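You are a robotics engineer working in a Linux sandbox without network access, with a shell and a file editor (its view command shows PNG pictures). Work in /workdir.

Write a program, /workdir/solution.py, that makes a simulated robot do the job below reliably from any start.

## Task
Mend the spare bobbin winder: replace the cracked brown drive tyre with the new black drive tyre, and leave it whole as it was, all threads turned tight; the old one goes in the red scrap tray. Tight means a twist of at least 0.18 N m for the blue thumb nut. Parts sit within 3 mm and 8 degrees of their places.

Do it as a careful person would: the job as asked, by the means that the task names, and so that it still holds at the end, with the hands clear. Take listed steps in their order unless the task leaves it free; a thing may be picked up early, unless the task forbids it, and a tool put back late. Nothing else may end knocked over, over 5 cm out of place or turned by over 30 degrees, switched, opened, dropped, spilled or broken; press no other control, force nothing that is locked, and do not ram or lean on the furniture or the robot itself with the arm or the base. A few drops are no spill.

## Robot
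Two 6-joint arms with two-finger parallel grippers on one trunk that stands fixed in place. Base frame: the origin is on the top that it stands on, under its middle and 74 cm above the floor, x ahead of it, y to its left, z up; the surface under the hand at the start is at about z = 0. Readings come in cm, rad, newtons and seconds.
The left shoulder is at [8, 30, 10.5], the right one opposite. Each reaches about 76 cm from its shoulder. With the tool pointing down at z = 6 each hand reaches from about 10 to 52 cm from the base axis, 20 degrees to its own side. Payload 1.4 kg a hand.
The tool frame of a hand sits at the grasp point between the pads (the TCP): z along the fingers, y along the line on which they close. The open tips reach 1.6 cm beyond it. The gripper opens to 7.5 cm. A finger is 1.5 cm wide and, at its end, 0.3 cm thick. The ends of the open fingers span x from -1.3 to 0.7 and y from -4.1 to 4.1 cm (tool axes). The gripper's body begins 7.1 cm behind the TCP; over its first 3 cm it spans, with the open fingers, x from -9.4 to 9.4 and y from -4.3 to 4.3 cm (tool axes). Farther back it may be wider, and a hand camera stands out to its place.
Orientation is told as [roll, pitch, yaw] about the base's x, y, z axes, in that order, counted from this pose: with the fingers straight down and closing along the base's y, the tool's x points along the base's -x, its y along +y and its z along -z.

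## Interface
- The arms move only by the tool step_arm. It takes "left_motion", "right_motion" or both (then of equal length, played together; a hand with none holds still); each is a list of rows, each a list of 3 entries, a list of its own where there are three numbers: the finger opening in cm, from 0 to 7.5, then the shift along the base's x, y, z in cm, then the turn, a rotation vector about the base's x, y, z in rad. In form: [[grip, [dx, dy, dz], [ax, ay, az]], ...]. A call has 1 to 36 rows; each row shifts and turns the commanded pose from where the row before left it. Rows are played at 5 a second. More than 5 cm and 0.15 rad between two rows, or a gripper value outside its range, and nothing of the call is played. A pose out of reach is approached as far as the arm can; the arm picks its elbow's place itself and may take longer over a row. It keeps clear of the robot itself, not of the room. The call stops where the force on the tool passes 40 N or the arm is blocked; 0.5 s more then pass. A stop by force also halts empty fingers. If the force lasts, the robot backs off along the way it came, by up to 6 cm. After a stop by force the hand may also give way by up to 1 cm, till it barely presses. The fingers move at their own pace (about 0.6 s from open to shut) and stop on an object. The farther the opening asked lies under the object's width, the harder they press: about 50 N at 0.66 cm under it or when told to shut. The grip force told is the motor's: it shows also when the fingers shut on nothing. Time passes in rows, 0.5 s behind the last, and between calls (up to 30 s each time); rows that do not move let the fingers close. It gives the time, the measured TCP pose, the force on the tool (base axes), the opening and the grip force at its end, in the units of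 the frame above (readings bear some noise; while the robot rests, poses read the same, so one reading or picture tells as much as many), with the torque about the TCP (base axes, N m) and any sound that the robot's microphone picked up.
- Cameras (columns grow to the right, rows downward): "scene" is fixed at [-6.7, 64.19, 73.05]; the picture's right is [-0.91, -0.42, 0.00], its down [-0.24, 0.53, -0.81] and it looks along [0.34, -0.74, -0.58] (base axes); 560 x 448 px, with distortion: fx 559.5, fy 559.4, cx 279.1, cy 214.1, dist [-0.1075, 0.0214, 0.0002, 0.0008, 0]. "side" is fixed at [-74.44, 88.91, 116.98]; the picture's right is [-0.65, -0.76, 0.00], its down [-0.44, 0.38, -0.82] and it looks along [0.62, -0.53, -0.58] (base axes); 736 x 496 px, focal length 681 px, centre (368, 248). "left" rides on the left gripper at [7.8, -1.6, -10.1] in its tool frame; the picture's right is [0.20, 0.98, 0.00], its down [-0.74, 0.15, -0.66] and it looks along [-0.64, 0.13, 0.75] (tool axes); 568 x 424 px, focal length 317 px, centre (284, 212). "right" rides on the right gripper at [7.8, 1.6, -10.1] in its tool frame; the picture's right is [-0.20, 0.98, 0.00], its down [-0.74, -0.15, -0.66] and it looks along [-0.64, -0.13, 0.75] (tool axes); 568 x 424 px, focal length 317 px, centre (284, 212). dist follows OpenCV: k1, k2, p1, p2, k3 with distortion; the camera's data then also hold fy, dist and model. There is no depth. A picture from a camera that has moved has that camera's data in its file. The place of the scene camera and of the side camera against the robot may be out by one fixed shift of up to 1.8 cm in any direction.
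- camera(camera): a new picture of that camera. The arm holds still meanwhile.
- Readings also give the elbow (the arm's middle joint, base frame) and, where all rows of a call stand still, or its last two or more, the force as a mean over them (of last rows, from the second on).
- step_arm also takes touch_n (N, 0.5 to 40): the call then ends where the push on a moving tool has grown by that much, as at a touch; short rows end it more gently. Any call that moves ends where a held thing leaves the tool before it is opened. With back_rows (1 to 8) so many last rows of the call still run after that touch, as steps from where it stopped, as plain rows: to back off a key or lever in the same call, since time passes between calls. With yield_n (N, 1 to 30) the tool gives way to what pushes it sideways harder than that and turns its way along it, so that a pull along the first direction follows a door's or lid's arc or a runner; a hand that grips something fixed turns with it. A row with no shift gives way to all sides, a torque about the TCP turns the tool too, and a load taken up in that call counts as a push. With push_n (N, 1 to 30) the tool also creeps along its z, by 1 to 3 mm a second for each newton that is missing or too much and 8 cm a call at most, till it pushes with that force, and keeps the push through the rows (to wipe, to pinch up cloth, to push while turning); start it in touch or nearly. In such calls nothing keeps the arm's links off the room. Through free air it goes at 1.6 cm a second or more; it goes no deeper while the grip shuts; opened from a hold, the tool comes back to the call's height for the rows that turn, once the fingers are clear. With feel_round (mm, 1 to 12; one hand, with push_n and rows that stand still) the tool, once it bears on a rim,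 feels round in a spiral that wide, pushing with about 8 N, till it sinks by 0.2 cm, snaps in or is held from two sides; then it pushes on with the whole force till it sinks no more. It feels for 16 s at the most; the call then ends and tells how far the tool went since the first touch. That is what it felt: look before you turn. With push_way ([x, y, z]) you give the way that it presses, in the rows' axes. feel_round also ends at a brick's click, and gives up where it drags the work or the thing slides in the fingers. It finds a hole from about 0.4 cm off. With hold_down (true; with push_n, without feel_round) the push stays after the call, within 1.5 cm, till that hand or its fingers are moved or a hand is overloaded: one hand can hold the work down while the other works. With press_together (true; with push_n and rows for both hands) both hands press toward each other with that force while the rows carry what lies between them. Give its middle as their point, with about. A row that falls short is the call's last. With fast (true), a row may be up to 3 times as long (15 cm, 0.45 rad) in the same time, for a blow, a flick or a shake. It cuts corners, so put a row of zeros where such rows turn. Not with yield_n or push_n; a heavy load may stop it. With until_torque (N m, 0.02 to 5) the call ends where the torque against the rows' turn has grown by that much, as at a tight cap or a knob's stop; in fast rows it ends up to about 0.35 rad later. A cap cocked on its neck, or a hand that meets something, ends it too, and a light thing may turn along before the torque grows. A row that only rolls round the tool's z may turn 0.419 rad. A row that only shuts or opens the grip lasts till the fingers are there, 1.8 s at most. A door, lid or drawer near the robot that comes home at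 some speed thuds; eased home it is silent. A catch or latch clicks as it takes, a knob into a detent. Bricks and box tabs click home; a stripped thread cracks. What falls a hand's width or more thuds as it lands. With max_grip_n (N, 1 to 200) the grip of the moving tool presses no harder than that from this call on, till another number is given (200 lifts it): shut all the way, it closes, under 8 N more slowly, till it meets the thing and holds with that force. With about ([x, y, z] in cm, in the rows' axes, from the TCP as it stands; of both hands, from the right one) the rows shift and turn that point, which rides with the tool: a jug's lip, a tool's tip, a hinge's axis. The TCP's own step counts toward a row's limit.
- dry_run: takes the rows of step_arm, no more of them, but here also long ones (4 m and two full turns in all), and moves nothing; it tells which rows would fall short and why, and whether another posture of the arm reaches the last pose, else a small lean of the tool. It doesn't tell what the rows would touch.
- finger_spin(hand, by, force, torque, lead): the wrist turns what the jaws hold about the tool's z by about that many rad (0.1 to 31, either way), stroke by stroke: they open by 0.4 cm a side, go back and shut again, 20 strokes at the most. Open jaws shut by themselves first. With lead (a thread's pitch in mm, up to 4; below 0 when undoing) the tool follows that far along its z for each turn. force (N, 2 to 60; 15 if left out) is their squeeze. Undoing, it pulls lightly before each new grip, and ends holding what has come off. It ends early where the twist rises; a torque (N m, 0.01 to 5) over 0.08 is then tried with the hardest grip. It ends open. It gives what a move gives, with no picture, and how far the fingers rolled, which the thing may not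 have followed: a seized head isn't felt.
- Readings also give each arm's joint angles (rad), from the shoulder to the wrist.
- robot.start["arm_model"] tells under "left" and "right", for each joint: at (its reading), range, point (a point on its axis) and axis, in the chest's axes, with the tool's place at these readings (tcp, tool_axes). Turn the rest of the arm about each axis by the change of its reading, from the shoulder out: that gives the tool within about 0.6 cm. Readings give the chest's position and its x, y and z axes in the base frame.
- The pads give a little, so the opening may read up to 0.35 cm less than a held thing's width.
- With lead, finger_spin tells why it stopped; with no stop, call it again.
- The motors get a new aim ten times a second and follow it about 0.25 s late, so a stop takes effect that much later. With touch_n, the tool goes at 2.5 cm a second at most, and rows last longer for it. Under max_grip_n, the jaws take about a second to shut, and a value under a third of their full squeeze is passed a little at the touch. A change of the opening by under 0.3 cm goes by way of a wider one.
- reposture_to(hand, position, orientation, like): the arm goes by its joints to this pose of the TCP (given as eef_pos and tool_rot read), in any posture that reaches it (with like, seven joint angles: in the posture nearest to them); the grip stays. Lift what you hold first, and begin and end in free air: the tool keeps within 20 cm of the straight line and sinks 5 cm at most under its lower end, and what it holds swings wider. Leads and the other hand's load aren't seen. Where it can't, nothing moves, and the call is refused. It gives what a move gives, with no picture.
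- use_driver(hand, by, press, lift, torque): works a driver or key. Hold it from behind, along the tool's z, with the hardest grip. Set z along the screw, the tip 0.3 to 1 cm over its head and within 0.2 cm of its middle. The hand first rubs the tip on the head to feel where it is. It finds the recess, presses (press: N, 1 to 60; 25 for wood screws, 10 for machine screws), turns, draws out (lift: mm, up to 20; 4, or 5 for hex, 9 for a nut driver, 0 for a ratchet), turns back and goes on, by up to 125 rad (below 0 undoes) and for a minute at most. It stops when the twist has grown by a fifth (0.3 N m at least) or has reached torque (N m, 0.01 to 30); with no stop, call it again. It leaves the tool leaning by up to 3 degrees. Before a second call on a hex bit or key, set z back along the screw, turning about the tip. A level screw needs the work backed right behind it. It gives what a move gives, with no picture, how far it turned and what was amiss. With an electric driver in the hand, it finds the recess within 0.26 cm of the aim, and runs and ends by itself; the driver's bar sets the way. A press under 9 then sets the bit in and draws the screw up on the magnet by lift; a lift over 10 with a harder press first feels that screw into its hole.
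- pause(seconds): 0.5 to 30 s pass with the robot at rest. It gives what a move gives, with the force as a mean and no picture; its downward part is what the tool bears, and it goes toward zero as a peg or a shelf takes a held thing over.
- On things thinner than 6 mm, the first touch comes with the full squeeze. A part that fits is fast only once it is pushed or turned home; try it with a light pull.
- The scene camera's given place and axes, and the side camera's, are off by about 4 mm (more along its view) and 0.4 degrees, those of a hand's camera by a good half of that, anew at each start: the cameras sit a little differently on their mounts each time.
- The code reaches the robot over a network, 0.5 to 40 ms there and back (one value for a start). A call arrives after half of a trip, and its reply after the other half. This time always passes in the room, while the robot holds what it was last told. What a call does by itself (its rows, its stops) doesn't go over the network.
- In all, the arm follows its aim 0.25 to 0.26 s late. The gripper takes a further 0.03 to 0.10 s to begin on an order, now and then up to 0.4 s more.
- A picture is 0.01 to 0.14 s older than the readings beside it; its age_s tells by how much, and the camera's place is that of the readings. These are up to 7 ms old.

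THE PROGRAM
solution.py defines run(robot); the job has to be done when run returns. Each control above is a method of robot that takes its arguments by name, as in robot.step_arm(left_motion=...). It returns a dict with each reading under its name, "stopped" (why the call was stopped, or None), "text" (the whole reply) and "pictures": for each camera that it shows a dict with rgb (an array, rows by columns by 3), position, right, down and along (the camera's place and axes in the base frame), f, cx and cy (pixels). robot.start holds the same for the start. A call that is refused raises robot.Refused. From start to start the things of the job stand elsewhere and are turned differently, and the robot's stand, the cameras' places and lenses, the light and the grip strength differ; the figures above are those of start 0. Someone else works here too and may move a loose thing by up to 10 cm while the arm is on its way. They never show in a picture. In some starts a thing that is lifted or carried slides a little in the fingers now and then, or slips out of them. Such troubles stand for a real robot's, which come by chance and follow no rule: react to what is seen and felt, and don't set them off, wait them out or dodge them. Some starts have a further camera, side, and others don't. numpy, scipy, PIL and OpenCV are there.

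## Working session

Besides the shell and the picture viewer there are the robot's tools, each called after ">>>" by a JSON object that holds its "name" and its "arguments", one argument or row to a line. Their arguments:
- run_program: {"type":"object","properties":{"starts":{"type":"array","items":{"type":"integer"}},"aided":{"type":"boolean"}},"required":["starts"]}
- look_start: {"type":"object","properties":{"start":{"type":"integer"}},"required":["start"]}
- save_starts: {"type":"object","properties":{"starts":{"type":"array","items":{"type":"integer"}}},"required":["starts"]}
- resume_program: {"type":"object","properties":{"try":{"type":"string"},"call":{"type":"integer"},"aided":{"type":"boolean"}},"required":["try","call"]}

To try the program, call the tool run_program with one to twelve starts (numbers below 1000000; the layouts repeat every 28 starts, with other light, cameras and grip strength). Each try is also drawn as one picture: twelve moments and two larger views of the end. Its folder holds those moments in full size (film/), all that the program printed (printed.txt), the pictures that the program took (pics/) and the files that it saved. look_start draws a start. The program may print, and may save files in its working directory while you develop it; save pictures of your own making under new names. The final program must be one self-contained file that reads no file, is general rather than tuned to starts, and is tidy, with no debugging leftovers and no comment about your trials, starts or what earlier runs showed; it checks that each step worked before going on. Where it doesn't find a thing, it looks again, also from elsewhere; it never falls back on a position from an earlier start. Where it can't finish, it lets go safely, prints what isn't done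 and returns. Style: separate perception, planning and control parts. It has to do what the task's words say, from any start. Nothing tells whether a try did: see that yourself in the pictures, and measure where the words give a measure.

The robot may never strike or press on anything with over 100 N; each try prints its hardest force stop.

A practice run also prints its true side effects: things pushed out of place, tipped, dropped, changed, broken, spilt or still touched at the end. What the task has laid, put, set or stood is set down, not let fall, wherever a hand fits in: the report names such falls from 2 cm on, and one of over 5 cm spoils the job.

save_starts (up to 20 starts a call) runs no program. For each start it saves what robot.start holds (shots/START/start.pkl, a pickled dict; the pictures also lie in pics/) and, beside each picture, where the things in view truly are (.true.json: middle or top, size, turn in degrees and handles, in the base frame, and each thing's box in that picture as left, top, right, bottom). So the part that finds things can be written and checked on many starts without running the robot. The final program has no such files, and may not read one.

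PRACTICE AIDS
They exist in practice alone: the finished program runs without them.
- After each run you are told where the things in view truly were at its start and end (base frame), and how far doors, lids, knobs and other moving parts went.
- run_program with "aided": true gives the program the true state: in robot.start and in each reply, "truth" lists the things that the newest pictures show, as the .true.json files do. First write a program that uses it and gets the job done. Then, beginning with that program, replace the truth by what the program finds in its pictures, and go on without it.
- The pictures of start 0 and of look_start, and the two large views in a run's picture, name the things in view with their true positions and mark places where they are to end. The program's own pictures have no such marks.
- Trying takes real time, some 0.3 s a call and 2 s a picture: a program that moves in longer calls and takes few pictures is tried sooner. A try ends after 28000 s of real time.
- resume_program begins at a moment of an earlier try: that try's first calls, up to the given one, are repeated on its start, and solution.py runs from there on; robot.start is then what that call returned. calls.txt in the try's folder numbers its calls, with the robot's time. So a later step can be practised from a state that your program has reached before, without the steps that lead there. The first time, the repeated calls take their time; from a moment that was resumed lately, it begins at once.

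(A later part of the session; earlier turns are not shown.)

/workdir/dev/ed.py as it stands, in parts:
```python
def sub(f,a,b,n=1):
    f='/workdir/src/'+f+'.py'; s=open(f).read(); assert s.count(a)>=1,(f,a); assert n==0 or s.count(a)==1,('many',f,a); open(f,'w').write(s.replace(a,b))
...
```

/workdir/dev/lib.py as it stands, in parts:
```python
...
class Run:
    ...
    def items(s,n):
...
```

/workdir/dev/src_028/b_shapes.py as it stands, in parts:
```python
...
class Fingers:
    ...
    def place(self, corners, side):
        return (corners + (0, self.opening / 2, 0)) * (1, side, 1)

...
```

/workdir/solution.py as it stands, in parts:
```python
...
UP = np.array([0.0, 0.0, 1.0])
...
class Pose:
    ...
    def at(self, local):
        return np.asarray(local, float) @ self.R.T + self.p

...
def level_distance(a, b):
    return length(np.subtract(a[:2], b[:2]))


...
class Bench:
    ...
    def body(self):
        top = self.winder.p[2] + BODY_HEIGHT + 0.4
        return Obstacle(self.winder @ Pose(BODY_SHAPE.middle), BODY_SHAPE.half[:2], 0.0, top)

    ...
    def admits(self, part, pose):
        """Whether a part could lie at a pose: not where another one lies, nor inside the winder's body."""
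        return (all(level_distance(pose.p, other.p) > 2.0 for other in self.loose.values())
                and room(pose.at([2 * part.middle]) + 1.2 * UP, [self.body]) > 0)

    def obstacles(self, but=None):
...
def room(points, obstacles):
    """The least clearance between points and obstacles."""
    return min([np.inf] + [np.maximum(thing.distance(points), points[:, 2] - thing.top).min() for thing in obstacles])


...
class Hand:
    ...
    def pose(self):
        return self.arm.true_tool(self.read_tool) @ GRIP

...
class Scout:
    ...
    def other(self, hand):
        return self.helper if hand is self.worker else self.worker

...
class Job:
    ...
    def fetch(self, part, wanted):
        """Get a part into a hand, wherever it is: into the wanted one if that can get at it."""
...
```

```bash
cd /workdir; cat src/g_job.py
```

```text
# ======================================================================================================
# Control: getting about and looking
# ======================================================================================================

class Scout:
    """Takes the hands about the bench, and keeps the record of the bench up to date by looking."""

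    SEARCH_POINTS = [(x, y) for y in (0, -14, 14, -27) for x in (34, 18)]

    def __init__(self, robot):
        self.robot, self.bench = robot, Bench()
        self.hands = [Hand(robot, side) for side in ("right", "left")]
        self.camera_shifts = {name: np.zeros(3) for name in ("scene", "side") if name in robot.start["pictures"]}
        self.worker, self.helper = self.hands

    @property
    def holder(self):
        return next((hand for hand in self.hands if hand.held), None)

    def other(self, hand):
        return self.helper if hand is self.worker else self.worker

    def route(self, hand, goal):
        """Take the other hand out of the way, and give this one's waypoints to a goal."""
        self.withdraw(self.other(hand))
        return plan_route(hand.arm, hand.pose, goal, hand.hull, self.bench.obstacles(), bool(hand.held))

    def travel(self, hand, goal):
        hand.follow(self.route(hand, goal))

    def withdraw(self, hand):
        if length(hand.pose.p - hand.home.p) > 4:
            hand.follow(plan_route(hand.arm, hand.pose, hand.home, hand.hull, self.bench.obstacles(), False))

    def look_at(self, point, height, hand=None, unlike=()):
        """Take a picture from about so high over a point, unlike the views given; None if no hand gets there."""
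        hand, eyes, options = hand or self.holder, [view.camera.p for view in unlike], []
        for each in [hand] if hand else self.hands:
            if not each.held:
                each.opening = WIDE_OPEN
            views = plan_views(each.arm, point, height, each.hull, self.bench.obstacles(), eyes)
            options += [(*view, each) for view in views]
        for _, grip, hand in sorted(options, key=lambda option: -option[0]):
            route = self.route(hand, grip)
            if hand.reaches(route):
                hand.follow(route)
                return hand.look()
        return None

    def fixed_view(self, name):
        view = View(self.robot.camera(camera=name)["pictures"][name])
        view.camera = view.camera.shifted(self.camera_shifts[name])
        return view

    def search_views(self, near=None):
        """Views for a search: of where the thing was, then from the fixed cameras, then of the whole bench."""
        def from_over(points):
            return filter(None, (self.look_at(np.r_[point[:2], MAT_TOP], 13.5) for point in points))

        points = self.SEARCH_POINTS
        if near is not None:
            yield from from_over([near])
            points = sorted(points, key=lambda point: level_distance(point, near))
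        for hand in self.hands:
            if not hand.held:
                self.withdraw(hand)
        yield from map(self.fixed_view, self.camera_shifts)
        yield from from_over(points)

    def note_bare_mat(self, view):
        self.bench.bare_mat |= from_above(view, "green", MAT_TOP)[1]

    # ---- the winder ----

    def take_bearings(self, hand, view, seen):
        """The winder stands upright on the mat: correct the arm's readings by how its camera saw it."""
        tool = Pose(view.tool.p, swing(seen.axis, UP) @ view.tool.R)
        winder = tool @ view.tool.inverse() @ seen
        if hand is self.worker or level_distance(winder.p, self.bench.winder.p) > 3.5:
            self.bench.winder = Pose(np.r_[winder.p[:2], MAT_TOP], winder.R)
        tool = tool.shifted(self.bench.winder.p - winder.p)
        hand.arm.correct(hand.read_tool, tool)
        return view.taken_from(tool)

    def spindle_feet(self, view, near, within):
        """Places at which the spindle may stand, going by one view."""
        nuts = spot_part(view, NUT, MAT_TOP + NUT.seat, cells_near(near, within)) if NUT in self.bench.stack else []
        mat = mat_region(self.bench.bare_mat | from_above(view, "green", MAT_TOP)[1], 1.0)
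        return ([nut - NUT.seat * UP for score, nut in nuts if score > 0.75]
                or spot_winder(view, mat & cells_near(near, within + 8)))

    def sight_winder(self, hand, foot):
        """Look for the winder from close by, with its spindle standing about at foot; tells whether it is there."""
        view = self.look_at(foot + 6 * UP, 7.0, hand)
        if view is None:
            return False
        fits = [acquire_winder(view, self.bench.stack, guess) for guess in self.spindle_feet(view, foot, 6.0) + [foot]]
        best = max(fits, key=lambda fit: fit.quality)
        if best.quality > WINDER_QUALITY:
            self.note_bare_mat(self.take_bearings(hand, view, best.pose))
        return best.quality > WINDER_QUALITY

    def choose_worker(self, foot):
        """The hand that can turn farther round the spindle works on it."""
        worker, helper = (np.ptp(plan_strokes(hand.arm, foot)) for hand in (self.worker, self.helper))
        if helper > worker + 0.15:
            self.worker, self.helper = self.helper, self.worker

    def find_winder(self):
        if self.bench.winder is None:
            feet = (foot for view in self.search_views() for foot in self.spindle_feet(view, CELLS.mean((0, 1)), 24.0))
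        else:
            last = self.bench.winder.p
            others = (foot for view in self.search_views(last) for foot in self.spindle_feet(view, last, 15.0))
            feet = chain([last], others)
        for foot in feet:
            self.choose_worker(foot)
            if self.sight_winder(self.holder or self.worker, foot):
                return self.choose_worker(self.bench.winder.p)
        raise Setback("the winder can't be found")

    def watch_winder(self, hand):
        """Take a picture at the winder, and take the hand's bearings from it."""
        view = hand.look()
        model, spread = winder_model(self.bench.stack), spread_of(0.3, 0.2, 0.01, 0.03)
        fit = track(view, model, self.bench.winder, spread, 0.72)
        if fit.quality < 0.5:
            raise Setback("the winder isn't where it was")
        return self.take_bearings(hand, view, fit.pose)

    def brief(self, hand):
        """Let a hand that hasn't seen the winder yet take its bearings from it."""
        if not hand.arm.lean.any():
            self.sight_winder(hand, self.bench.winder.p)

    def survey(self):
        """Find the winder, and line the fixed cameras up on it."""
        views = {name: self.fixed_view(name) for name in self.camera_shifts}
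        self.find_winder()
        for name, view in views.items():
            for _, nut in spot_part(view, NUT, MAT_TOP + NUT.seat, cells_near(self.bench.winder.p, 4.0))[:1]:
                shift = self.bench.on_spindle(NUT.seat).p - nut
                self.camera_shifts[name] += shift
                view.camera = view.camera.shifted(shift)
                self.note_bare_mat(view)

    # ---- the other things ----

    def find_tray(self):
        for view in self.search_views(self.bench.tray and self.bench.tray.p):
            tray = spot_tray(view)
            if tray is not None:
                self.bench.tray = tray
                return
        raise Setback("the red scrap tray can't be found")

    def spot_loose(self, view, part):
        """Likely places of a loose part in a view, as (score, point): on the winder's body, or on or by the mat."""
        view, region = view.past(self.bench.covers), mat_region(self.bench.bare_mat, 6.0)
        for thing in ROBOT_ITSELF:
            region &= thing.distance(CELLS) > 1
        spots = spot_part(view, part, MAT_TOP + BODY_HEIGHT, self.bench.body.distance(CELLS) < 0)
        return sorted(spots + spot_part(view, part, MAT_TOP, region), key=lambda spot: -spot[0])

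    def likely_places(self, part, near):
        """Search the bench for a loose part; gives likely places as they show, and the doubtful ones last."""
        doubtful = []
        for view in self.search_views(near):
            spots = self.spot_loose(view, part)
            yield from (point for score, point in spots if score > 0.7)
            doubtful += spots
        yield from (point for score, point in sorted(doubtful, key=lambda spot: -spot[0]) if score > 0.4)

    def examine(self, part, point, within, sides):
        """Look for a loose part round a point, from so many sides at least; gives the view that shows it, or None."""
        bench, views, found = self.bench, [], []
        while len(views) < (3 if found else sides):
            view = self.look_at(point, 6.5 + within / 2, unlike=views)
            if view is None:
                break
            views.append(view.past(bench.covers))
            fits = acquire_part(views[-1], part, Pose(point), within, bench.grounds(point, within))
            fits = [fit for fit in fits if bench.admits(part, fit.pose)]
            if fits and fits[0].quality > SURE_QUALITY:
                bench.loose[part] = fits[0].pose
                return view
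            found += [(fit.pose, view) for fit in fits[:3]]
        qualities = [quality_in(views, part, pose) for pose, _ in found]
        if max(qualities, default=0) < 0.55:
            return None
        bench.loose[part], view = found[np.argmax(qualities)]
        return view

    def find_part(self, part):
        """Find a loose part: round the point where it went missing, or else anywhere; gives the view that shows it."""
        missed, tried, view = self.bench.missed.get(part), [], None
        places = self.likely_places(part, missed)
        if missed is not None:
            for hand in (self.helper, self.worker):
                self.brief(hand)
            view = self.examine(part, np.r_[missed[:2], MAT_TOP], 10.0, 2)
            places = chain(self.bench.nooks(missed)[:5], places)
        while view is None:
            point = next(places, None)
            if point is None:
                raise Setback(f"the {part.name} can't be found")
            if all(length(point - other) > 2.5 for other in tried):
                tried.append(point)
                view = self.examine(part, point, 4.9, 1)
        return view


# ======================================================================================================
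# Control: handling the parts
# ======================================================================================================

HOVER = 4.5


def steer(hand, aim, tolerance, tries=4):
    """Look and correct until the grip is at the pose that aim gives from a fresh picture."""
    for _ in range(tries):
        goal = aim()
        step = hand.pose.step_to(goal)
        if length(step[:2]) < tolerance and abs(step[2]) < max(tolerance, 0.13) and length(step[3:5]) < 0.04:
            return
        hand.follow([goal])


class Carrier:
    """Picks loose parts up from the bench and sets them down."""

    def __init__(self, scout):
        self.scout, self.bench = scout, scout.bench
        self.failed_grasps = []

    def feasible(self, hand, grasps):
        """The best grasp that the arm can really go to, or None; those that are like a failed one come last."""
        def failures(grasp):
            return sum(length(grasp.pose.step_to(other) * (1, 1, 1, 4, 4, 4)) < 2.0 for other in self.failed_grasps)

        for grasp in sorted(grasps, key=lambda grasp: 4 * failures(grasp) - grasp.score)[:25]:
            if hand.reaches(self.scout.route(hand, grasp.pose @ raised(HOVER)) + [grasp.pose @ raised(-1.0)]):
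                return grasp
        return None

    def grasp_for(self, hand, part):
        return self.feasible(hand, plan_picking(self.bench, hand.arm, part))

    def picker(self, part, wanted):
        """The hand that is to pick a loose part up: the wanted one, unless the other gets at it far better."""
        grasp, other = self.grasp_for(wanted, part), self.scout.other(wanted)
        if grasp is None:
            return other
        rival = grasp.score < -6 and self.grasp_for(other, part)
        return other if rival and rival.score > grasp.score + 3 else wanted

    def look_for(self, hand, part):
        """Take a picture of a loose part; if it lies by the winder, take the hand's bearings from that too."""
        if self.bench.body.distance(self.bench.loose[part].p) < part.shape.radius:
            with suppress(Setback):
                return self.scout.watch_winder(hand).past(self.bench.covers)
        return hand.look().past(self.bench.covers)

    def hover_over(self, hand, part):
        """Bring the open hand over a loose part, following it if it has been moved; gives the grasp."""
        hand.opening = WIDE_OPEN
        for _ in range(5):
            grasp, expected = self.grasp_for(hand, part), self.bench.loose[part]
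            if grasp is None:
                raise Missing(part, expected.p, f"lies where the {hand.side} hand can't get at it")
            self.scout.travel(hand, grasp.pose @ raised(HOVER))
            fits = acquire_part(self.look_for(hand, part), part, expected, 12.0)
            if not fits:
                self.failed_grasps.append(grasp.pose)
                raise Missing(part, expected.p, "isn't where it was")
            seen = self.bench.loose[part] = fits[0].pose
            if length(seen.p - expected.p) < 1.5 and angle_between(seen.axis, expected.axis) < 0.1:
                break
        return grasp

    def pick_up(self, hand, part):
        loose, grasp = self.bench.loose, self.hover_over(hand, part)
        band, axis = grasp.band, grasp.pose.axis

        def over_band(height):
            return Pose(loose[part].at(band.height * UP) + height * axis, grasp.pose.R)

        def aim(height):
            fit = track(self.look_for(hand, part), part.model, loose[part], spread_of(0.3, 0.15, 0.02), 0.6)
            if fit.quality > PART_QUALITY:
                loose[part] = fit.pose
            elif fit.samples:
                raise Missing(part, loose[part].p, "isn't where it was")
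            return over_band(height)

        self.failed_grasps.append(grasp.pose)
        top = part.extent(loose[part].axis, axis) - band.height * loose[part].axis @ axis
        hand.set_opening(band.opening)
        hand.follow([over_band(top + 1.6), over_band(top + 0.6)])
        for _ in range(2):
            steer(hand, lambda: aim(top + 0.5), 0.25)
            hand.follow([over_band(0.4 - band.depth)])
            hand.feel_along(-axis, over_band(-0.2 - band.depth).local(hand.pose.p)[2])
            hand.relax()
            miss = hand.pose.local(aim(-band.depth).p)
            if abs(miss[0]) < 0.3 + 0.06 * band.width and -0.4 < miss[2] < 0.85:
                break
            hand.follow([hand.pose.shifted((top + 0.5 + band.depth) * axis)])
        else:
            raise Missing(part, loose[part].p, "isn't between the fingers")
        hand.close_on(part, band, loose.pop(part))
< truncated lines 313-414 >
...nd.held.pose.p))[2]

    def holds_on_spindle(self):
        return (self.hand.held and level_distance(self.hand.pose.p, self.bench.winder.p) < 2.0
                and self.held_height() < SPINDLE_HEIGHT - 0.1)

    def hover(self, yaw):
        self.hand.opening = WIDE_OPEN
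        self.scout.travel(self.hand, self.on_axis(SPINDLE_HEIGHT + 2.8, yaw))

    def reach_round(self, part, yaw):
        """Bring the open fingers round the top part of the stack."""
        hand, height = self.hand, self.bench.stack[part]

        def aim(height):
            self.scout.watch_winder(hand)
            return self.on_axis(height, yaw)

        self.hover(yaw)
        hand.opening = part.band.opening
        hand.follow([aim(SPINDLE_HEIGHT + 2.2), self.on_axis(height + part.shape.height + 0.3, yaw)])
        steer(hand, lambda: aim(height + part.tip_height), 0.15)

    def take_hold(self, part):
        self.hand.close_on(part, part.band, self.bench.on_spindle(self.bench.stack[part]))
        del self.bench.stack[part]

    def leave_on_spindle(self):
        part, height = self.hand.held.part, self.held_height()
        self.hand.let_go(part.band.opening - part.band.width + 0.4)
        self.bench.stack[part] = height

    def draw_off(self):
        """Lift the held part along the spindle until it is clear of it."""
        if self.hand.feel_along(UP, SPINDLE_HEIGHT + 0.4 - self.held_height(), 0.6):
            raise Setback(f"the {self.hand.held.part.name} sticks on the spindle")
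        self.hand.look()

    def take_off(self, part):
        self.reach_round(part, self.spindle_yaw())
        self.take_hold(part)
        self.draw_off()

    def measure(self, part):
        """Note from a fresh picture how high a part sits on the spindle."""
        view = self.scout.watch_winder(self.hand)
        self.bench.stack.pop(part, None)
        height, quality = height_on_spindle(view, part, self.bench.winder, part.seat - 0.2, part.seat + 1.2)
        if quality < PART_QUALITY:
            raise Missing(part, self.bench.winder.p, "isn't on the spindle")
        self.bench.stack[part] = height
        return height

    def look_on_spindle(self, part):
        """Look whether a lost part has fallen back on to the stack or hangs on the spindle's tip."""
        self.hover(self.spindle_yaw())
        try:
            self.measure(part)
        except Missing:
            fits = acquire_part(self.hand.look(), part, self.bench.on_spindle(SPINDLE_HEIGHT - 0.7), 1.0)
            if fits and fits[0].quality > FALLEN_QUALITY and level_distance(fits[0].pose.p, self.bench.winder.p) < 0.8:
                self.bench.loose[part] = fits[0].pose

    def centre_over(self, height, yaw, tolerance, offset=0.0):
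        """Steer the held part on to the spindle's axis at a height."""
        def aim():
            self.scout.watch_winder(self.hand)
            if abs(self.hand.held.pitch) > 0.3:
                raise Setback(f"the {self.hand.held.part.name} has shifted in the fingers")
            return self.holding_on_axis(height, yaw, offset)

        steer(self.hand, aim, tolerance, 5)

    def bring_over_spindle(self, yaw):
        self.scout.travel(self.hand, self.holding_on_axis(SPINDLE_HEIGHT + 1.5, yaw))
        self.centre_over(SPINDLE_HEIGHT + 1.2, yaw, 0.6)

    def put_on(self, part):
        """Thread the held part on the spindle and down to its seat."""
        hand, yaw = self.hand, self.spindle_yaw()
        self.bring_over_spindle(yaw)
        mouth, tolerance = (HUB_HEIGHT, 0.12) if part is NEW_TYRE else (SPINDLE_HEIGHT, 0.08)
        hand.follow([self.holding_on_axis(height, yaw) for height in (SPINDLE_HEIGHT + 0.6, mouth + 0.3)])
        for offset in (0, 0, -0.07, 0.07, -0.14, 0.14, 0):
            self.centre_over(mouth + 0.25, yaw, tolerance, offset)
            hand.feel_along(-UP, mouth - part.seat + 1.0)
            self.scout.watch_winder(hand)
            if self.held_height() < part.seat + 0.4:
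                break
            hand.nudge(0.3 * UP)
        else:
            raise Setback(f"the {part.name} doesn't go on the spindle")
        self.leave_on_spindle()
        hand.follow([self.on_axis(SPINDLE_HEIGHT + 2.0, yaw)])
        if self.measure(part) > part.seat + 0.15:
            raise Setback(f"the {part.name} isn't down on its seat")
        self.bench.stack[part] = part.seat


class NutDriver(Fitter):
    """Turns the thumb nut off and on, stroke by stroke."""

    SEATING_TORQUE, TIGHT_TORQUE = 0.15, 0.25  # N m; the second is 0.18 with a margin for the rough reading
    MOST_TURN = 60.0

    def strokes(self):
        return range(int(self.MOST_TURN / max(np.ptp(self.yaw_range()), 1.0)))

    def is_loose(self):
        """Try the held nut with a light pull; if it gives, look whether it has really left the spindle."""
        hand, before = self.hand, self.hand.pose
        hand.relax()
        hand.nudge(0.7 * UP)
        if hand.pose.p[2] - before.p[2] > 0.17:
            hand.nudge(0.4 * UP)
            rise = hand.pose.p - before.p
            self.scout.watch_winder(hand)
            if self.held_height() > SPINDLE_HEIGHT + 0.25:
                return True
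            hand.nudge(-rise)
        return False

    def regrip(self, end):
        """Let go of the nut, swing the open fingers back round it to an end of their range, and take hold again."""
        hand = self.hand
        self.leave_on_spindle()
        bearing, yaw = hand.arm.bearing(self.bench.winder.p), self.yaw_range()[end]
        goal = self.on_axis(self.bench.stack[NUT] + NUT.tip_height, yaw)
        hand.follow(plan_swivel(hand.pose, goal, wrap(yaw - bearing) - wrap(hand.pose.yaw - bearing)))
        steer(hand, lambda: self.on_axis(self.measure(NUT) + NUT.tip_height, yaw), 0.28)
        self.take_hold(NUT)

    def unscrew(self):
        first, last = self.yaw_range()
        self.reach_round(NUT, first)
        self.take_hold(NUT)
        for _ in self.strokes():
            nearly_off = self.held_height() > SPINDLE_HEIGHT - 0.32
            self.hand.screw(last - first)
            if nearly_off and self.is_loose():
                return self.draw_off()
            self.regrip(0)
        raise Setback("the thumb nut doesn't come off")

    def start(self):
        """Set the held nut on the spindle, and turn it until its thread has taken."""
        hand, (first, last) = self.hand, self.yaw_range()
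        self.bring_over_spindle(last)
        hand.follow([self.holding_on_axis(SPINDLE_HEIGHT + 0.35, last)])
        for offset in (0, 0, -0.07, 0.07, -0.14, 0.14, 0):
            self.centre_over(SPINDLE_HEIGHT + 0.3, last, 0.1, offset)
            hand.feel_along(-UP, 1.2)
            self.scout.watch_winder(hand)
            hand.screw(first - last, press=0.5, until_torque=self.SEATING_TORQUE)
            if not self.is_loose():
                return self.regrip(1)
            hand.follow(plan_swivel(hand.pose, self.holding_on_axis(SPINDLE_HEIGHT + 0.6, last), (last - first) / 2))
        raise Setback("the thumb nut doesn't take on its thread")

    def run_down(self):
        """Turn the held nut down until it bears on the collar; gives the twist that is read while it runs free."""
        idle, stalls = [0.04], 0
        for _ in self.strokes():
            free = self.hand.screw(-np.ptp(self.yaw_range()), press=0.2, until_torque=self.SEATING_TORQUE)
            twist = self.hand.twist
            self.regrip(1)
            if free and twist < np.median(idle) + self.SEATING_TORQUE:
                idle.append(twist)
                stalls = 0
            elif self.held_height() < NUT.seat + 0.15:
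                return max(float(np.median(idle)), 0.02)
            else:
                stalls += 1
            if stalls == 4:
                self.leave_on_spindle()
                self.unscrew()
                break
        raise Setback("the thumb nut doesn't run down on its thread")

    def tighten(self):
        """Run the nut down, then turn it a little at a time, pressing the winder to the mat, until it is tight."""
        hand = self.hand
        if not hand.held:
            self.reach_round(NUT, self.yaw_range()[1])
            self.take_hold(NUT)
        idle = self.run_down()
        heading = self.bench.winder.yaw
        for _ in range(3):
            twists = [0.0]
            for _ in range(int(np.ptp(self.yaw_range()) / 0.25)):
                hand.screw(-0.25, 0.05, press=0.7)
                twists.append(hand.twist - idle)
                if np.mean(twists[-2:]) > self.TIGHT_TORQUE:
                    print(f"The thumb nut is done up with about {max(twists[-2:]):.2f} N m.")
                    return self.leave_on_spindle()
                self.scout.watch_winder(hand)
                if abs(wrap(self.bench.winder.yaw - heading)) > 0.12:
                    raise Setback("the winder turns along with the thumb nut")
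            self.regrip(1)
        raise Setback("the thumb nut doesn't come tight")


# ======================================================================================================
# Control: the job
# ======================================================================================================

class Job:
    """The steps of the repair, each of which can be begun again after a setback."""

    TRIES = 10

    def __init__(self, robot):
        self.scout = Scout(robot)
        self.bench = self.scout.bench
        self.carrier, self.fitter, self.driver = Carrier(self.scout), Fitter(self.scout), NutDriver(self.scout)

    # ---- getting hold of a part ----

    def is_lost(self, part):
        return not self.scout.holder and part not in self.bench.loose and part not in self.bench.stack

    def fetch(self, part, wanted):
        """Get a part into a hand, wherever it is: into the wanted one if that can get at it."""
        scout, bench = self.scout, self.bench
        if scout.holder:
            return
        if part is NUT and part in bench.stack:
            self.driver.unscrew()
        elif part in bench.stack:
            self.fitter.take_off(part)
        else:
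            if self.is_lost(part):
                scout.find_part(part)
            hand = self.carrier.picker(part, wanted)
            scout.brief(hand)
            self.carrier.pick_up(hand, part)

    def get_hold(self, part, wanted):
        """Get a part squarely into the wanted hand, by way of a spot on the mat if need be."""
        for _ in range(4):
            self.fetch(part, wanted)
            holder = self.scout.holder
            if holder is wanted and holder.held.band is part.band and abs(holder.held.pitch) < 0.25:
                return
            self.carrier.park(holder, {holder, wanted})
        raise Setback(f"the {wanted.side} hand gets no proper hold of the {part.name}")

    # ---- the steps ----

    def look_round(self, part):
        for hand in self.scout.hands:
            if not hand.friction.any():
                hand.calibrate()
        self.scout.survey()
        self.scout.find_tray()
        self.scout.find_part(part)

    def lay_aside(self, part):
        self.fetch(part, self.scout.worker)
        self.carrier.park(self.scout.holder, {self.scout.holder, self.scout.worker})

    def scrap(self, part):
        scout, bench = self.scout, self.bench
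        if self.is_lost(part) and lies_in_tray(scout.find_part(part), bench.loose[part]):
            return
        floor = bench.tray.at(TRAY_FLOOR * UP)
        grasps = plan_laying(scout.worker.arm, part, part.band, floor, bench.obstacles(but=part))
        hand = scout.worker if self.carrier.feasible(scout.worker, grasps) else scout.helper
        self.get_hold(part, hand)
        self.carrier.lay_in_tray(hand)
        view = hand.look()
        if not any(lies_in_tray(view, fit.pose) for fit in acquire_part(view, part, bench.loose[part], 6.0)[:1]):
            raise Missing(part, bench.loose[part].p, "doesn't lie in the tray")

    def fit(self, part):
        if self.bench.stack.get(part, np.inf) > part.seat + 0.15:
            self.get_hold(part, self.scout.worker)
            self.fitter.put_on(part)

    def do_up(self, part):
        if part not in self.bench.stack:
            self.get_hold(part, self.scout.worker)
            self.driver.start()
        self.driver.tighten()
        self.driver.hover(self.driver.spindle_yaw())
        if abs(self.driver.measure(part) - part.seat) > 0.2:
            raise Setback(f"the {part.name} isn't down on its seat")

    # ---- setbacks ----

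    def recover(self, part):
        """Find out again where the winder stands, and whether a part that isn't accounted for sits on it."""
        scout, bench = self.scout, self.bench
        if self.fitter.holds_on_spindle():
            self.fitter.leave_on_spindle()
        scout.find_winder()
        if not scout.holder and part not in bench.loose:
            bench.missed.setdefault(part, bench.winder.p)
            self.fitter.look_on_spindle(part)

    def attempt(self, name, step, part):
        for number in range(self.TRIES):
            try:
                if number and self.bench.winder is not None:
                    self.recover(part)
                step(part)
                return True
            except Setback as setback:
                print(f"{name}: {setback}")
                if isinstance(setback, Missing):
                    self.bench.loose.pop(setback.part, None)
                    self.bench.missed[setback.part] = setback.point
        return False

    def stand_clear(self):
        """Let go safely of what is still held, and take the hands away."""
        for number in range(self.TRIES):
            try:
                holder = self.scout.holder
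                if self.fitter.holds_on_spindle():
                    self.fitter.leave_on_spindle()
                elif holder and number == 0:
                    self.carrier.park(holder, {holder})
                elif holder and holder.feel_along(-UP, 20.0):
                    holder.let_go(1.2)
                for hand in self.scout.hands:
                    self.scout.withdraw(hand)
                return
            except Setback as setback:
                print(f"stand clear: {setback}")

    def run(self):
        steps = [("look round the bench", self.look_round, NEW_TYRE)]
        steps += [(f"take off the {part.name}", self.lay_aside, part) for part in (NUT, COLLAR, PLATE)]
        steps += [("lay the old tyre in the scrap tray", self.scrap, OLD_TYRE)]
        steps += [(f"fit the {part.name}", self.fit, part) for part in (NEW_TYRE, PLATE, COLLAR)]
        steps += [("do up the thumb nut", self.do_up, NUT)]
        try:
            while steps and self.attempt(*steps[0]):
                del steps[0]
        finally:
            self.stand_clear()
            print("Not done: " + "; ".join(name for name, _, _ in steps) if steps else "The winder is mended.")


def run(robot):
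    Job(robot).run()
```

```bash
cd /workdir; cat src/f_hand.py
```

```text
# ======================================================================================================
# Control: one hand
# ======================================================================================================

class Setback(Exception):
    """A step didn't work and may be tried again."""


class Missing(Setback):
    """A part is no longer at the point where it was."""

    def __init__(self, part, point, how):
        super().__init__(f"the {part.name} {how}")
        self.part, self.point = part, point


@dataclass
class Held:
    part: Part
    band: Band
    pose: Pose    # in the grip frame
    width: float  # between the fingers

    @property
    def pitch(self):
        """By how much the grip has to pitch to hold the part level."""
        return -float(np.arctan2(self.pose.axis[0], self.pose.axis[2]))


class Hand:
    """Moves one grip frame, allowing for the soft joints, and takes that hand's pictures.

    A joint moves only once its command leads it by more than its friction; a lead beyond that presses.
    """

    ROW_SHIFT, ROW_TURN, MOST_ROWS = 2.0, 0.13, 36
    SQUEEZE = 30.0

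    def __init__(self, robot, side):
        self.robot, self.side, self.reply = robot, side, robot.start
        self.arm = Arm(robot.start["arm_model"][side], np.array(robot.start["chest position"]))
        self.opening, self.held = WIDE_OPEN, None
        self.home = self.pose
        camera = self.read_tool.inverse() @ View(robot.start["pictures"][side]).camera
        self.mount = Pose((7.81, np.copysign(1.62, camera.p[1]), -10.03), camera.R)
        self.friction, self.lead = np.zeros(6), np.zeros(6)

    # ---- readings ----

    def reading(self, name):
        return np.array(self.reply[f"{self.side}_{name}"], float)

    @property
    def read_tool(self):
        axes = Rotation.from_euler("xyz", self.reading("tool_rot")).as_matrix() @ TOOL_DOWN
        return Pose(self.reading("eef_pos"), axes)

    @property
    def pose(self):
        return self.arm.true_tool(self.read_tool) @ GRIP

    @property
    def joints(self):
        return self.reading("joint angles")[Arm.MOVING]

    @property
    def width(self):
        return float(self.reading("gripper_width"))

    @property
    def twist(self):
        """The torque against a clockwise turn about the upright, with the wrist's own friction in it."""
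        return float(self.reading("wrist_torque")[2])

    @property
    def hull(self):
        return hand_hull(max(self.width, self.opening), self.held)

    def holding_over(self, point, axes):
        """The pose of the grip, with these axes, at which the held part is set down so as to lie on a point."""
        part, pose = self.held.part, Pose(R=axes) @ self.held.pose
        return Pose(point - part.ground(pose) - part.toppling(pose.axis), axes)

    def holding_level(self, point, yaw):
        """The pose of the grip, turned to about this yaw, that puts the held part level at a point."""
        axes = turn(yaw * UP) @ swing(self.held.pose.axis, UP)
        return Pose(point - axes @ self.held.pose.p, axes)

    def picture(self):
        return self.robot.camera(camera=self.side)["pictures"][self.side]

    def look(self):
        """Take a picture; a held part's seat in the fingers is measured anew from it."""
        view = View(self.picture(), self.arm.true_tool(self.read_tool), self.width, self.mount)
        if self.held:
            fit = track_held(view, self.held)
            if fit.quality > PART_QUALITY:
                self.held.pose = fit.pose
            view = view.past([(self.held.part.shape, self.pose @ self.held.pose)])
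        return view

    # ---- moving ----

    def play(self, steps, **options):
        """Play steps of the tool's command; tells whether they all ran."""
        totals = np.cumsum([np.zeros(6)] + list(steps), axis=0)
        steps = np.diff(np.c_[totals[:, :3].round(2), totals[:, 3:].round(3)], axis=0)
        for first in range(0, len(steps), self.MOST_ROWS):
            batch = steps[first:first + self.MOST_ROWS]
            aim = self.read_tool.moved(self.arm.jacobian(self.joints) @ self.lead)
            for step in batch:
                aim = aim.moved(step)
            rows = [[float(self.opening), step[:3].tolist(), step[3:].tolist()] for step in batch]
            try:
                self.reply = self.robot.step_arm(**{f"{self.side}_motion": rows}, **options)
            except self.robot.Refused as refusal:
                raise Setback(f"a move of the {self.side} arm was refused ({refusal})") from refusal
            self.lead = np.linalg.pinv(self.arm.jacobian(self.joints)) @ self.read_tool.step_to(aim)
            cut_short = self.reply["stopped"] is not None or "out of reach" in self.reply["text"]
            if cut_short:
                self.lead = np.zeros(6)
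            if self.held and self.width < self.held.width - 0.6:
                lost, self.held = self.held, None
                self.set_opening(lost.band.opening)
                raise Missing(lost.part, self.pose.p, "slipped out of the fingers")
            if cut_short:
                return False
        return True

    def split(self, step, shift=4.5, angle=0.145):
        count = int(max(length(step[:3]) / shift, length(step[3:]) / angle)) + 1
        return [step / count] * count

    def steps_through(self, poses, pace=ROW_TURN):
        """Steps of the command that take the grip through the poses, led ahead by what friction swallows."""
        tool, joints, steps = self.read_tool, self.joints, []
        aim = tool.moved(self.arm.jacobian(joints) @ self.lead)
        trail = np.clip(self.lead, -self.friction, self.friction)
        for pose in poses:
            for step in self.split(tool.step_to(self.arm.read_tool(pose)), self.ROW_SHIFT, pace):
                tool, jacobian = tool.moved(step), self.arm.jacobian(joints)
                change = np.linalg.pinv(jacobian, 1e-3) @ step
                joints = joints + change
                trail += (0.85 * np.sign(change) * self.friction - trail) * np.minimum(np.abs(change) / 0.002, 1.0)
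                target = tool.moved(jacobian @ trail)
                steps += self.split(aim.step_to(target))
                aim = target
        return steps

    def follow(self, poses):
        """Go through free air by way of the poses; one that is just out of reach is passed by."""
        poses = [self.arm.eased(pose) for pose in poses]
        for _ in range(3):
            if self.play(self.steps_through(poses)):
                self.lead = np.clip(self.lead, -self.friction, self.friction)
                return
            stopped = self.reply["stopped"]
            gaps = [length(self.pose.step_to(pose) * (1, 1, 1, 10, 10, 10)) for pose in poses]
            poses = poses[np.argmin(gaps) + 2:] or poses[-1:]
            if stopped:
                break
        if gaps[-1] > 1.5:
            raise Setback(f"the {self.side} arm stopped on its way ({stopped or 'out of reach'})")

    def reaches(self, poses):
        """Ask the robot, without moving, whether the arm can go by way of the poses."""
        stride = 1 + len(poses) // self.MOST_ROWS
        tools = [self.read_tool] + [self.arm.read_tool(pose) for pose in poses[::-stride][::-1]]
        steps = [before.step_to(after) for before, after in zip(tools, tools[1:])]
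        rows = [[float(self.opening), step[:3].tolist(), step[3:].tolist()] for step in steps]
        return "fall short" not in self.robot.dry_run(**{f"{self.side}_motion": rows})["text"]

    def nudge(self, shift):
        self.play(self.steps_through([self.arm.eased(self.pose.shifted(shift))]))

    def push(self, shift):
        """Shift the command alone, whether or not the hand follows."""
        self.play(self.split(np.r_[shift, 0, 0, 0], self.ROW_SHIFT))

    def feel_along(self, way, most, stride=0.35):
        """Go a way in short steps, by so much at most, until something holds the hand back; tells whether it does."""
        start, lag, forces = self.pose.p, 0.0, []
        while (self.pose.p - start) @ way < most:
            before = self.pose.p
            (self.push if forces else self.nudge)(stride * way)
            lag = max(0.7 * lag + stride - (self.pose.p - before) @ way, 0.0)
            forces.append(-self.reading("contact_force") @ way)
            if len(forces) > 1:
                presses = forces[-1] > np.median(forces[:-1]) + 3.0
                if lag > (0.7 if presses else 1.25) * stride:
                    return True
        return False

    def relax(self):
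        """Bring the command back to where the hand is, so that it presses on nothing."""
        self.play(self.split(-self.arm.jacobian(self.joints) @ self.lead))

    def screw(self, angle, pace=ROW_TURN, press=0.0, **options):
        """Turn the held nut about its upright axis, following its thread; tells whether it turned all the way."""
        start, centre, poses = self.pose, self.pose.at(self.held.pose.p), []
        for part in np.linspace(0, angle, int(abs(angle) / (0.97 * pace)) + 2)[1:]:
            spin, rise = turn(part * UP), THREAD_PITCH * part / (2 * np.pi) - press
            poses.append(Pose(centre + spin @ (start.p - centre) + rise * UP, spin @ start.R))
        return self.play(self.steps_through(poses, pace), **options)

    # ---- gripping ----

    def set_opening(self, opening, **options):
        self.opening = float(np.clip(opening, 0, WIDE_OPEN))
        self.play([np.zeros(6)], **options)

    def close_on(self, part, band, pose):
        """Shut the fingers on a part that was seen at the pose, and check by their opening that they hold it alone."""
        self.relax()
        self.set_opening(0, max_grip_n=self.SQUEEZE)
        if not -0.5 < self.width - band.width < 0.06:
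            self.set_opening(max(self.width, band.width) + 2)
            raise Missing(part, pose.p, "isn't between the fingers")
        inside = self.pose.inverse() @ pose
        self.held = Held(part, band, Pose(inside.p * (1, 0, 1), inside.R), self.width)

    def tip_over(self):
        """Tip a held part from its edge toward its underside: pressed on the mat, it pivots in a light grip."""
        axis = (self.pose @ self.held.pose).axis
        sweep = 1.3 * (0.95 - axis[2]) * self.held.part.toppling(axis)
        if sweep.any():
            self.play(self.split(np.r_[sweep, 0, 0, 0], 0.2), max_grip_n=2, push_n=2, push_way=(-UP).tolist())

    def let_go(self, gap):
        self.relax()
        self.held = None
        self.set_opening(self.width + gap)

    def calibrate(self):
        """Measure the joints' friction, and how the camera sits against the fingers."""
        change = 0.05 * np.array([1, -1, 1, -0.8, 0.8, 1])
        leads = []
        for sense in (1, -1, 1, -1):
            self.play([self.arm.jacobian(self.joints + sense * change / 2) @ (sense * change / 4)] * 4)
            leads.append(self.lead)
        self.friction = np.clip(np.abs(np.diff(leads, axis=0)).mean(0) / 2, 0.002, 0.025)
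        self.lead = -np.sign(change) * self.friction
        scenes = []
        for opening in (2.0, 4.5, WIDE_OPEN):
            self.set_opening(opening)
            scenes.append((View(self.picture(), Pose(), mount=self.mount), [(Fingers(self.width), Pose())]))
        fit = fit_outline(scenes, Pose(), spread_of(0.2, 0.2, 0.003, 0.003), reach=8)
        if fit.quality > 0.5:
            self.mount = fit.pose.inverse() @ self.mount
```

```bash
cd /workdir; sed -n 310,418p src/g_job.py; cat dev/ed.py
```

```text
        else:
            raise Missing(part, loose[part].p, "isn't between the fingers")
        hand.close_on(part, band, loose.pop(part))
        hand.follow([hand.pose.shifted(2.0 * UP)])
        hand.look()
        self.failed_grasps.clear()

    def carry_over(self, hand, spot):
        """Carry the held part to where it can be lowered on to a spot, and look down; None if it can't get there."""
        held = hand.held
        grasps = plan_laying(hand.arm, held.part, held.band, spot, self.bench.obstacles(), held.pitch)
        grasp = self.feasible(hand, grasps)
        if grasp is None:
            return None
        self.scout.travel(hand, hand.holding_over(spot + 3.5 * UP, grasp.pose.R))
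        return hand.look()

    def set_down(self, hand, spot):
        """Lower the held part from over a spot until it rests there, and let go."""
        part = hand.held.part
        hand.follow([hand.holding_over(spot + 1.0 * UP, hand.pose.R)])
        if not hand.feel_along(-UP, 3.2):
            raise Setback(f"nothing bears the {part.name} where it was to be set down")
        hand.tip_over()
        rest = Pose(part.ground(hand.pose @ hand.held.pose))
        hand.let_go(1.2)
        self.bench.loose[part] = rest
        hand.follow([hand.pose.shifted(HOVER * UP)])

    def parking_spot(self, part, hands):
        """Where to lay a part; the small ones leave room for passing a tyre from hand to hand, if they can."""
        bench, spot = self.bench, None
        holds = [(hand.arm, hand.held.band, hand.held.pitch) if hand.held else (hand.arm, part.band, 0.0)
                 for hand in hands]
        if OLD_TYRE in bench.stack:
            both = [(hand.arm, TREAD, 0.0) for hand in self.scout.hands]
            passing = plan_parking(bench, both, OLD_TYRE, bench.obstacles())
            if passing is not None:
                kept = Obstacle(Pose(passing), (0, 0), TYRE_SHAPE.radius + 0.5, MAT_TOP + TYRE_SHAPE.height)
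                spot = plan_parking(bench, holds, part, bench.obstacles() + [kept])
        return plan_parking(bench, holds, part, bench.obstacles()) if spot is None else spot

    def park(self, hand, hands):
        """Lay the held part on a bare spot of the mat that all of these hands reach."""
        part = hand.held.part
        for _ in range(6):
            spot = self.parking_spot(part, hands)
            if spot is None:
                break
            view = self.carry_over(hand, spot)
            if view is None:
                self.bench.bare_mat &= ~cells_near(spot, 1.0)
                continue
            seen, green = from_above(view, "green", MAT_TOP)
            under = seen & cells_near(spot, part.shape.radius + 0.8)
            if np.sum(under & ~green) <= 0.1 * np.sum(under):
                return self.set_down(hand, spot)
            self.bench.bare_mat &= green | ~(seen & cells_near(spot, 8.0))
        raise Setback(f"there is no room on the mat for the {part.name}")

    def lay_in_tray(self, hand):
        """Lay the held tyre in the middle of the tray; where the tyre hides the tray, a view from higher up must do."""
        confirmed = False
        for _ in range(4):
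            expected = self.bench.tray
            view = self.carry_over(hand, expected.at(TRAY_FLOOR * UP))
            if view is None:
                raise Setback(f"the {hand.side} hand doesn't reach the tray")
            seen = spot_tray(view)
            if seen:
                self.bench.tray = seen
            elif not confirmed:
                self.scout.find_tray()
            in_place = level_distance(self.bench.tray.p, expected.p) < 1.5
            if in_place and (seen or confirmed):
                return self.set_down(hand, self.bench.tray.at(TRAY_FLOOR * UP))
            confirmed = in_place
        raise Setback("the tray isn't where it was")


class Fitter:
    """Takes parts off the spindle and threads them on."""

    def __init__(self, scout):
        self.scout, self.bench = scout, scout.bench

    @property
    def hand(self):
        return self.scout.worker

    def yaw_range(self):
        return plan_strokes(self.hand.arm, self.bench.winder.p, self.hand.held.pitch if self.hand.held else 0.0)

    def spindle_yaw(self):
        return float(np.clip(self.hand.arm.bearing(self.bench.winder.p), *self.yaw_range()))

    def on_axis(self, height, yaw):
        return upright(self.bench.on_spindle(height).p, yaw)

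    def holding_on_axis(self, height, yaw, offset=0.0):
        """The grip that holds the part level on the spindle's axis; the offset counts away from the camera."""
        return self.hand.holding_level(self.on_axis(height, yaw).at((offset, 0, 0)), yaw)

    def held_height(self):
        return self.bench.winder.local(self.hand.pose.at(self.hand.held.pose.p))[2]

    def holds_on_spindle(self):
        return (self.hand.held and level_distance(self.hand.pose.p, self.bench.winder.p) < 2.0
                and self.held_height() < SPINDLE_HEIGHT - 0.1)
def sub(f,a,b,n=1):
    f='/workdir/src/'+f+'.py'; s=open(f).read(); assert s.count(a)>=1,(f,a); assert n==0 or s.count(a)==1,('many',f,a); open(f,'w').write(s.replace(a,b))
def between(f,a,b,new):
    f='/workdir/src/'+f+'.py'; s=open(f).read(); assert s.count(a)==1,(f,a,s.count(a)); i=s.index(a); j=s.index(b,i+1) if b else len(s); open(f,'w').write(s[:i]+new+s[j:])
```

```bash
cd /workdir; python - <<'E'
exec(open('dev/ed.py').read())
sub('e_plan','''        """Whether a part could lie at a pose: not where another one lies, nor inside the winder's body."""
        return (all(level_distance(pose.p, other.p) > 2.0 for other in self.loose.values())
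                and room(pose.at([2 * part.middle]) + 1.2 * UP, [self.body]) > 0)
''','''        """Whether a part could lie at a pose: not where one as large lies, nor inside the winder's body."""
        taken = [place.p for other, place in self.loose.items() if other.shape.radius > 0.8 * part.shape.radius]
        return (all(level_distance(pose.p, point) > 2.0 for point in taken)
                and room(pose.at([2 * part.middle]) + 1.2 * UP, [self.body]) > 0)
''')
sub('g_job','''        for _ in range(4):
            self.fetch(part, wanted)''','''        for _ in range(6):
            self.fetch(part, wanted)''')
E
dev/build.sh final; awk 'length>120' solution.py | wc -l; tail -5 solution.py; grep -n "radius\b.*=\|^[A-Z_]*SHAPE" src/b_shapes.py | head -20
```

```text
2159 solution.py
0
            print("Not done: " + "; ".join(name for name, _, _ in steps) if steps else "The winder is mended.")


def run(robot):
    Job(robot).run()
22:        self.radius = max(drum[0] for drum in drums)
28:            angle = np.linspace(0, 2 * np.pi, int(16 + 32 * radius), endpoint=False)
114:NUT_SHAPE = Turned([(1.43, 0.15, 1.58), (1.55, 0.33, 1.4)],
116:COLLAR_SHAPE = Turned([(0.99, 0.02, 1.0)], [(0.993, 0.01, 0.7), (1.006, 1.006, 1.0), (0.448, 1.046, 1.0)], bore=0.45)
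117:PLATE_SHAPE = Turned([(2.3, 0.0, 0.29), (1.2, 0.29, 1.28)],
120:TYRE_SHAPE = Turned([(2.5, 0.0, 1.12), (2.78, 0.19, 0.9)],
122:HUB_SHAPE = Turned([(2.2, 3.8, 4.12), (1.37, 4.12, 5.16), (0.39, 5.16, 8.54)],
124:BOBBIN_SHAPE = Turned([(1.04, 4.4, 4.5)], [(1.04, 4.515, 0.5)])
125:BODY_SHAPE = Block((2.18, 0.0, 1.7), (13.69, 8.49, 3.0), 0.73)
```

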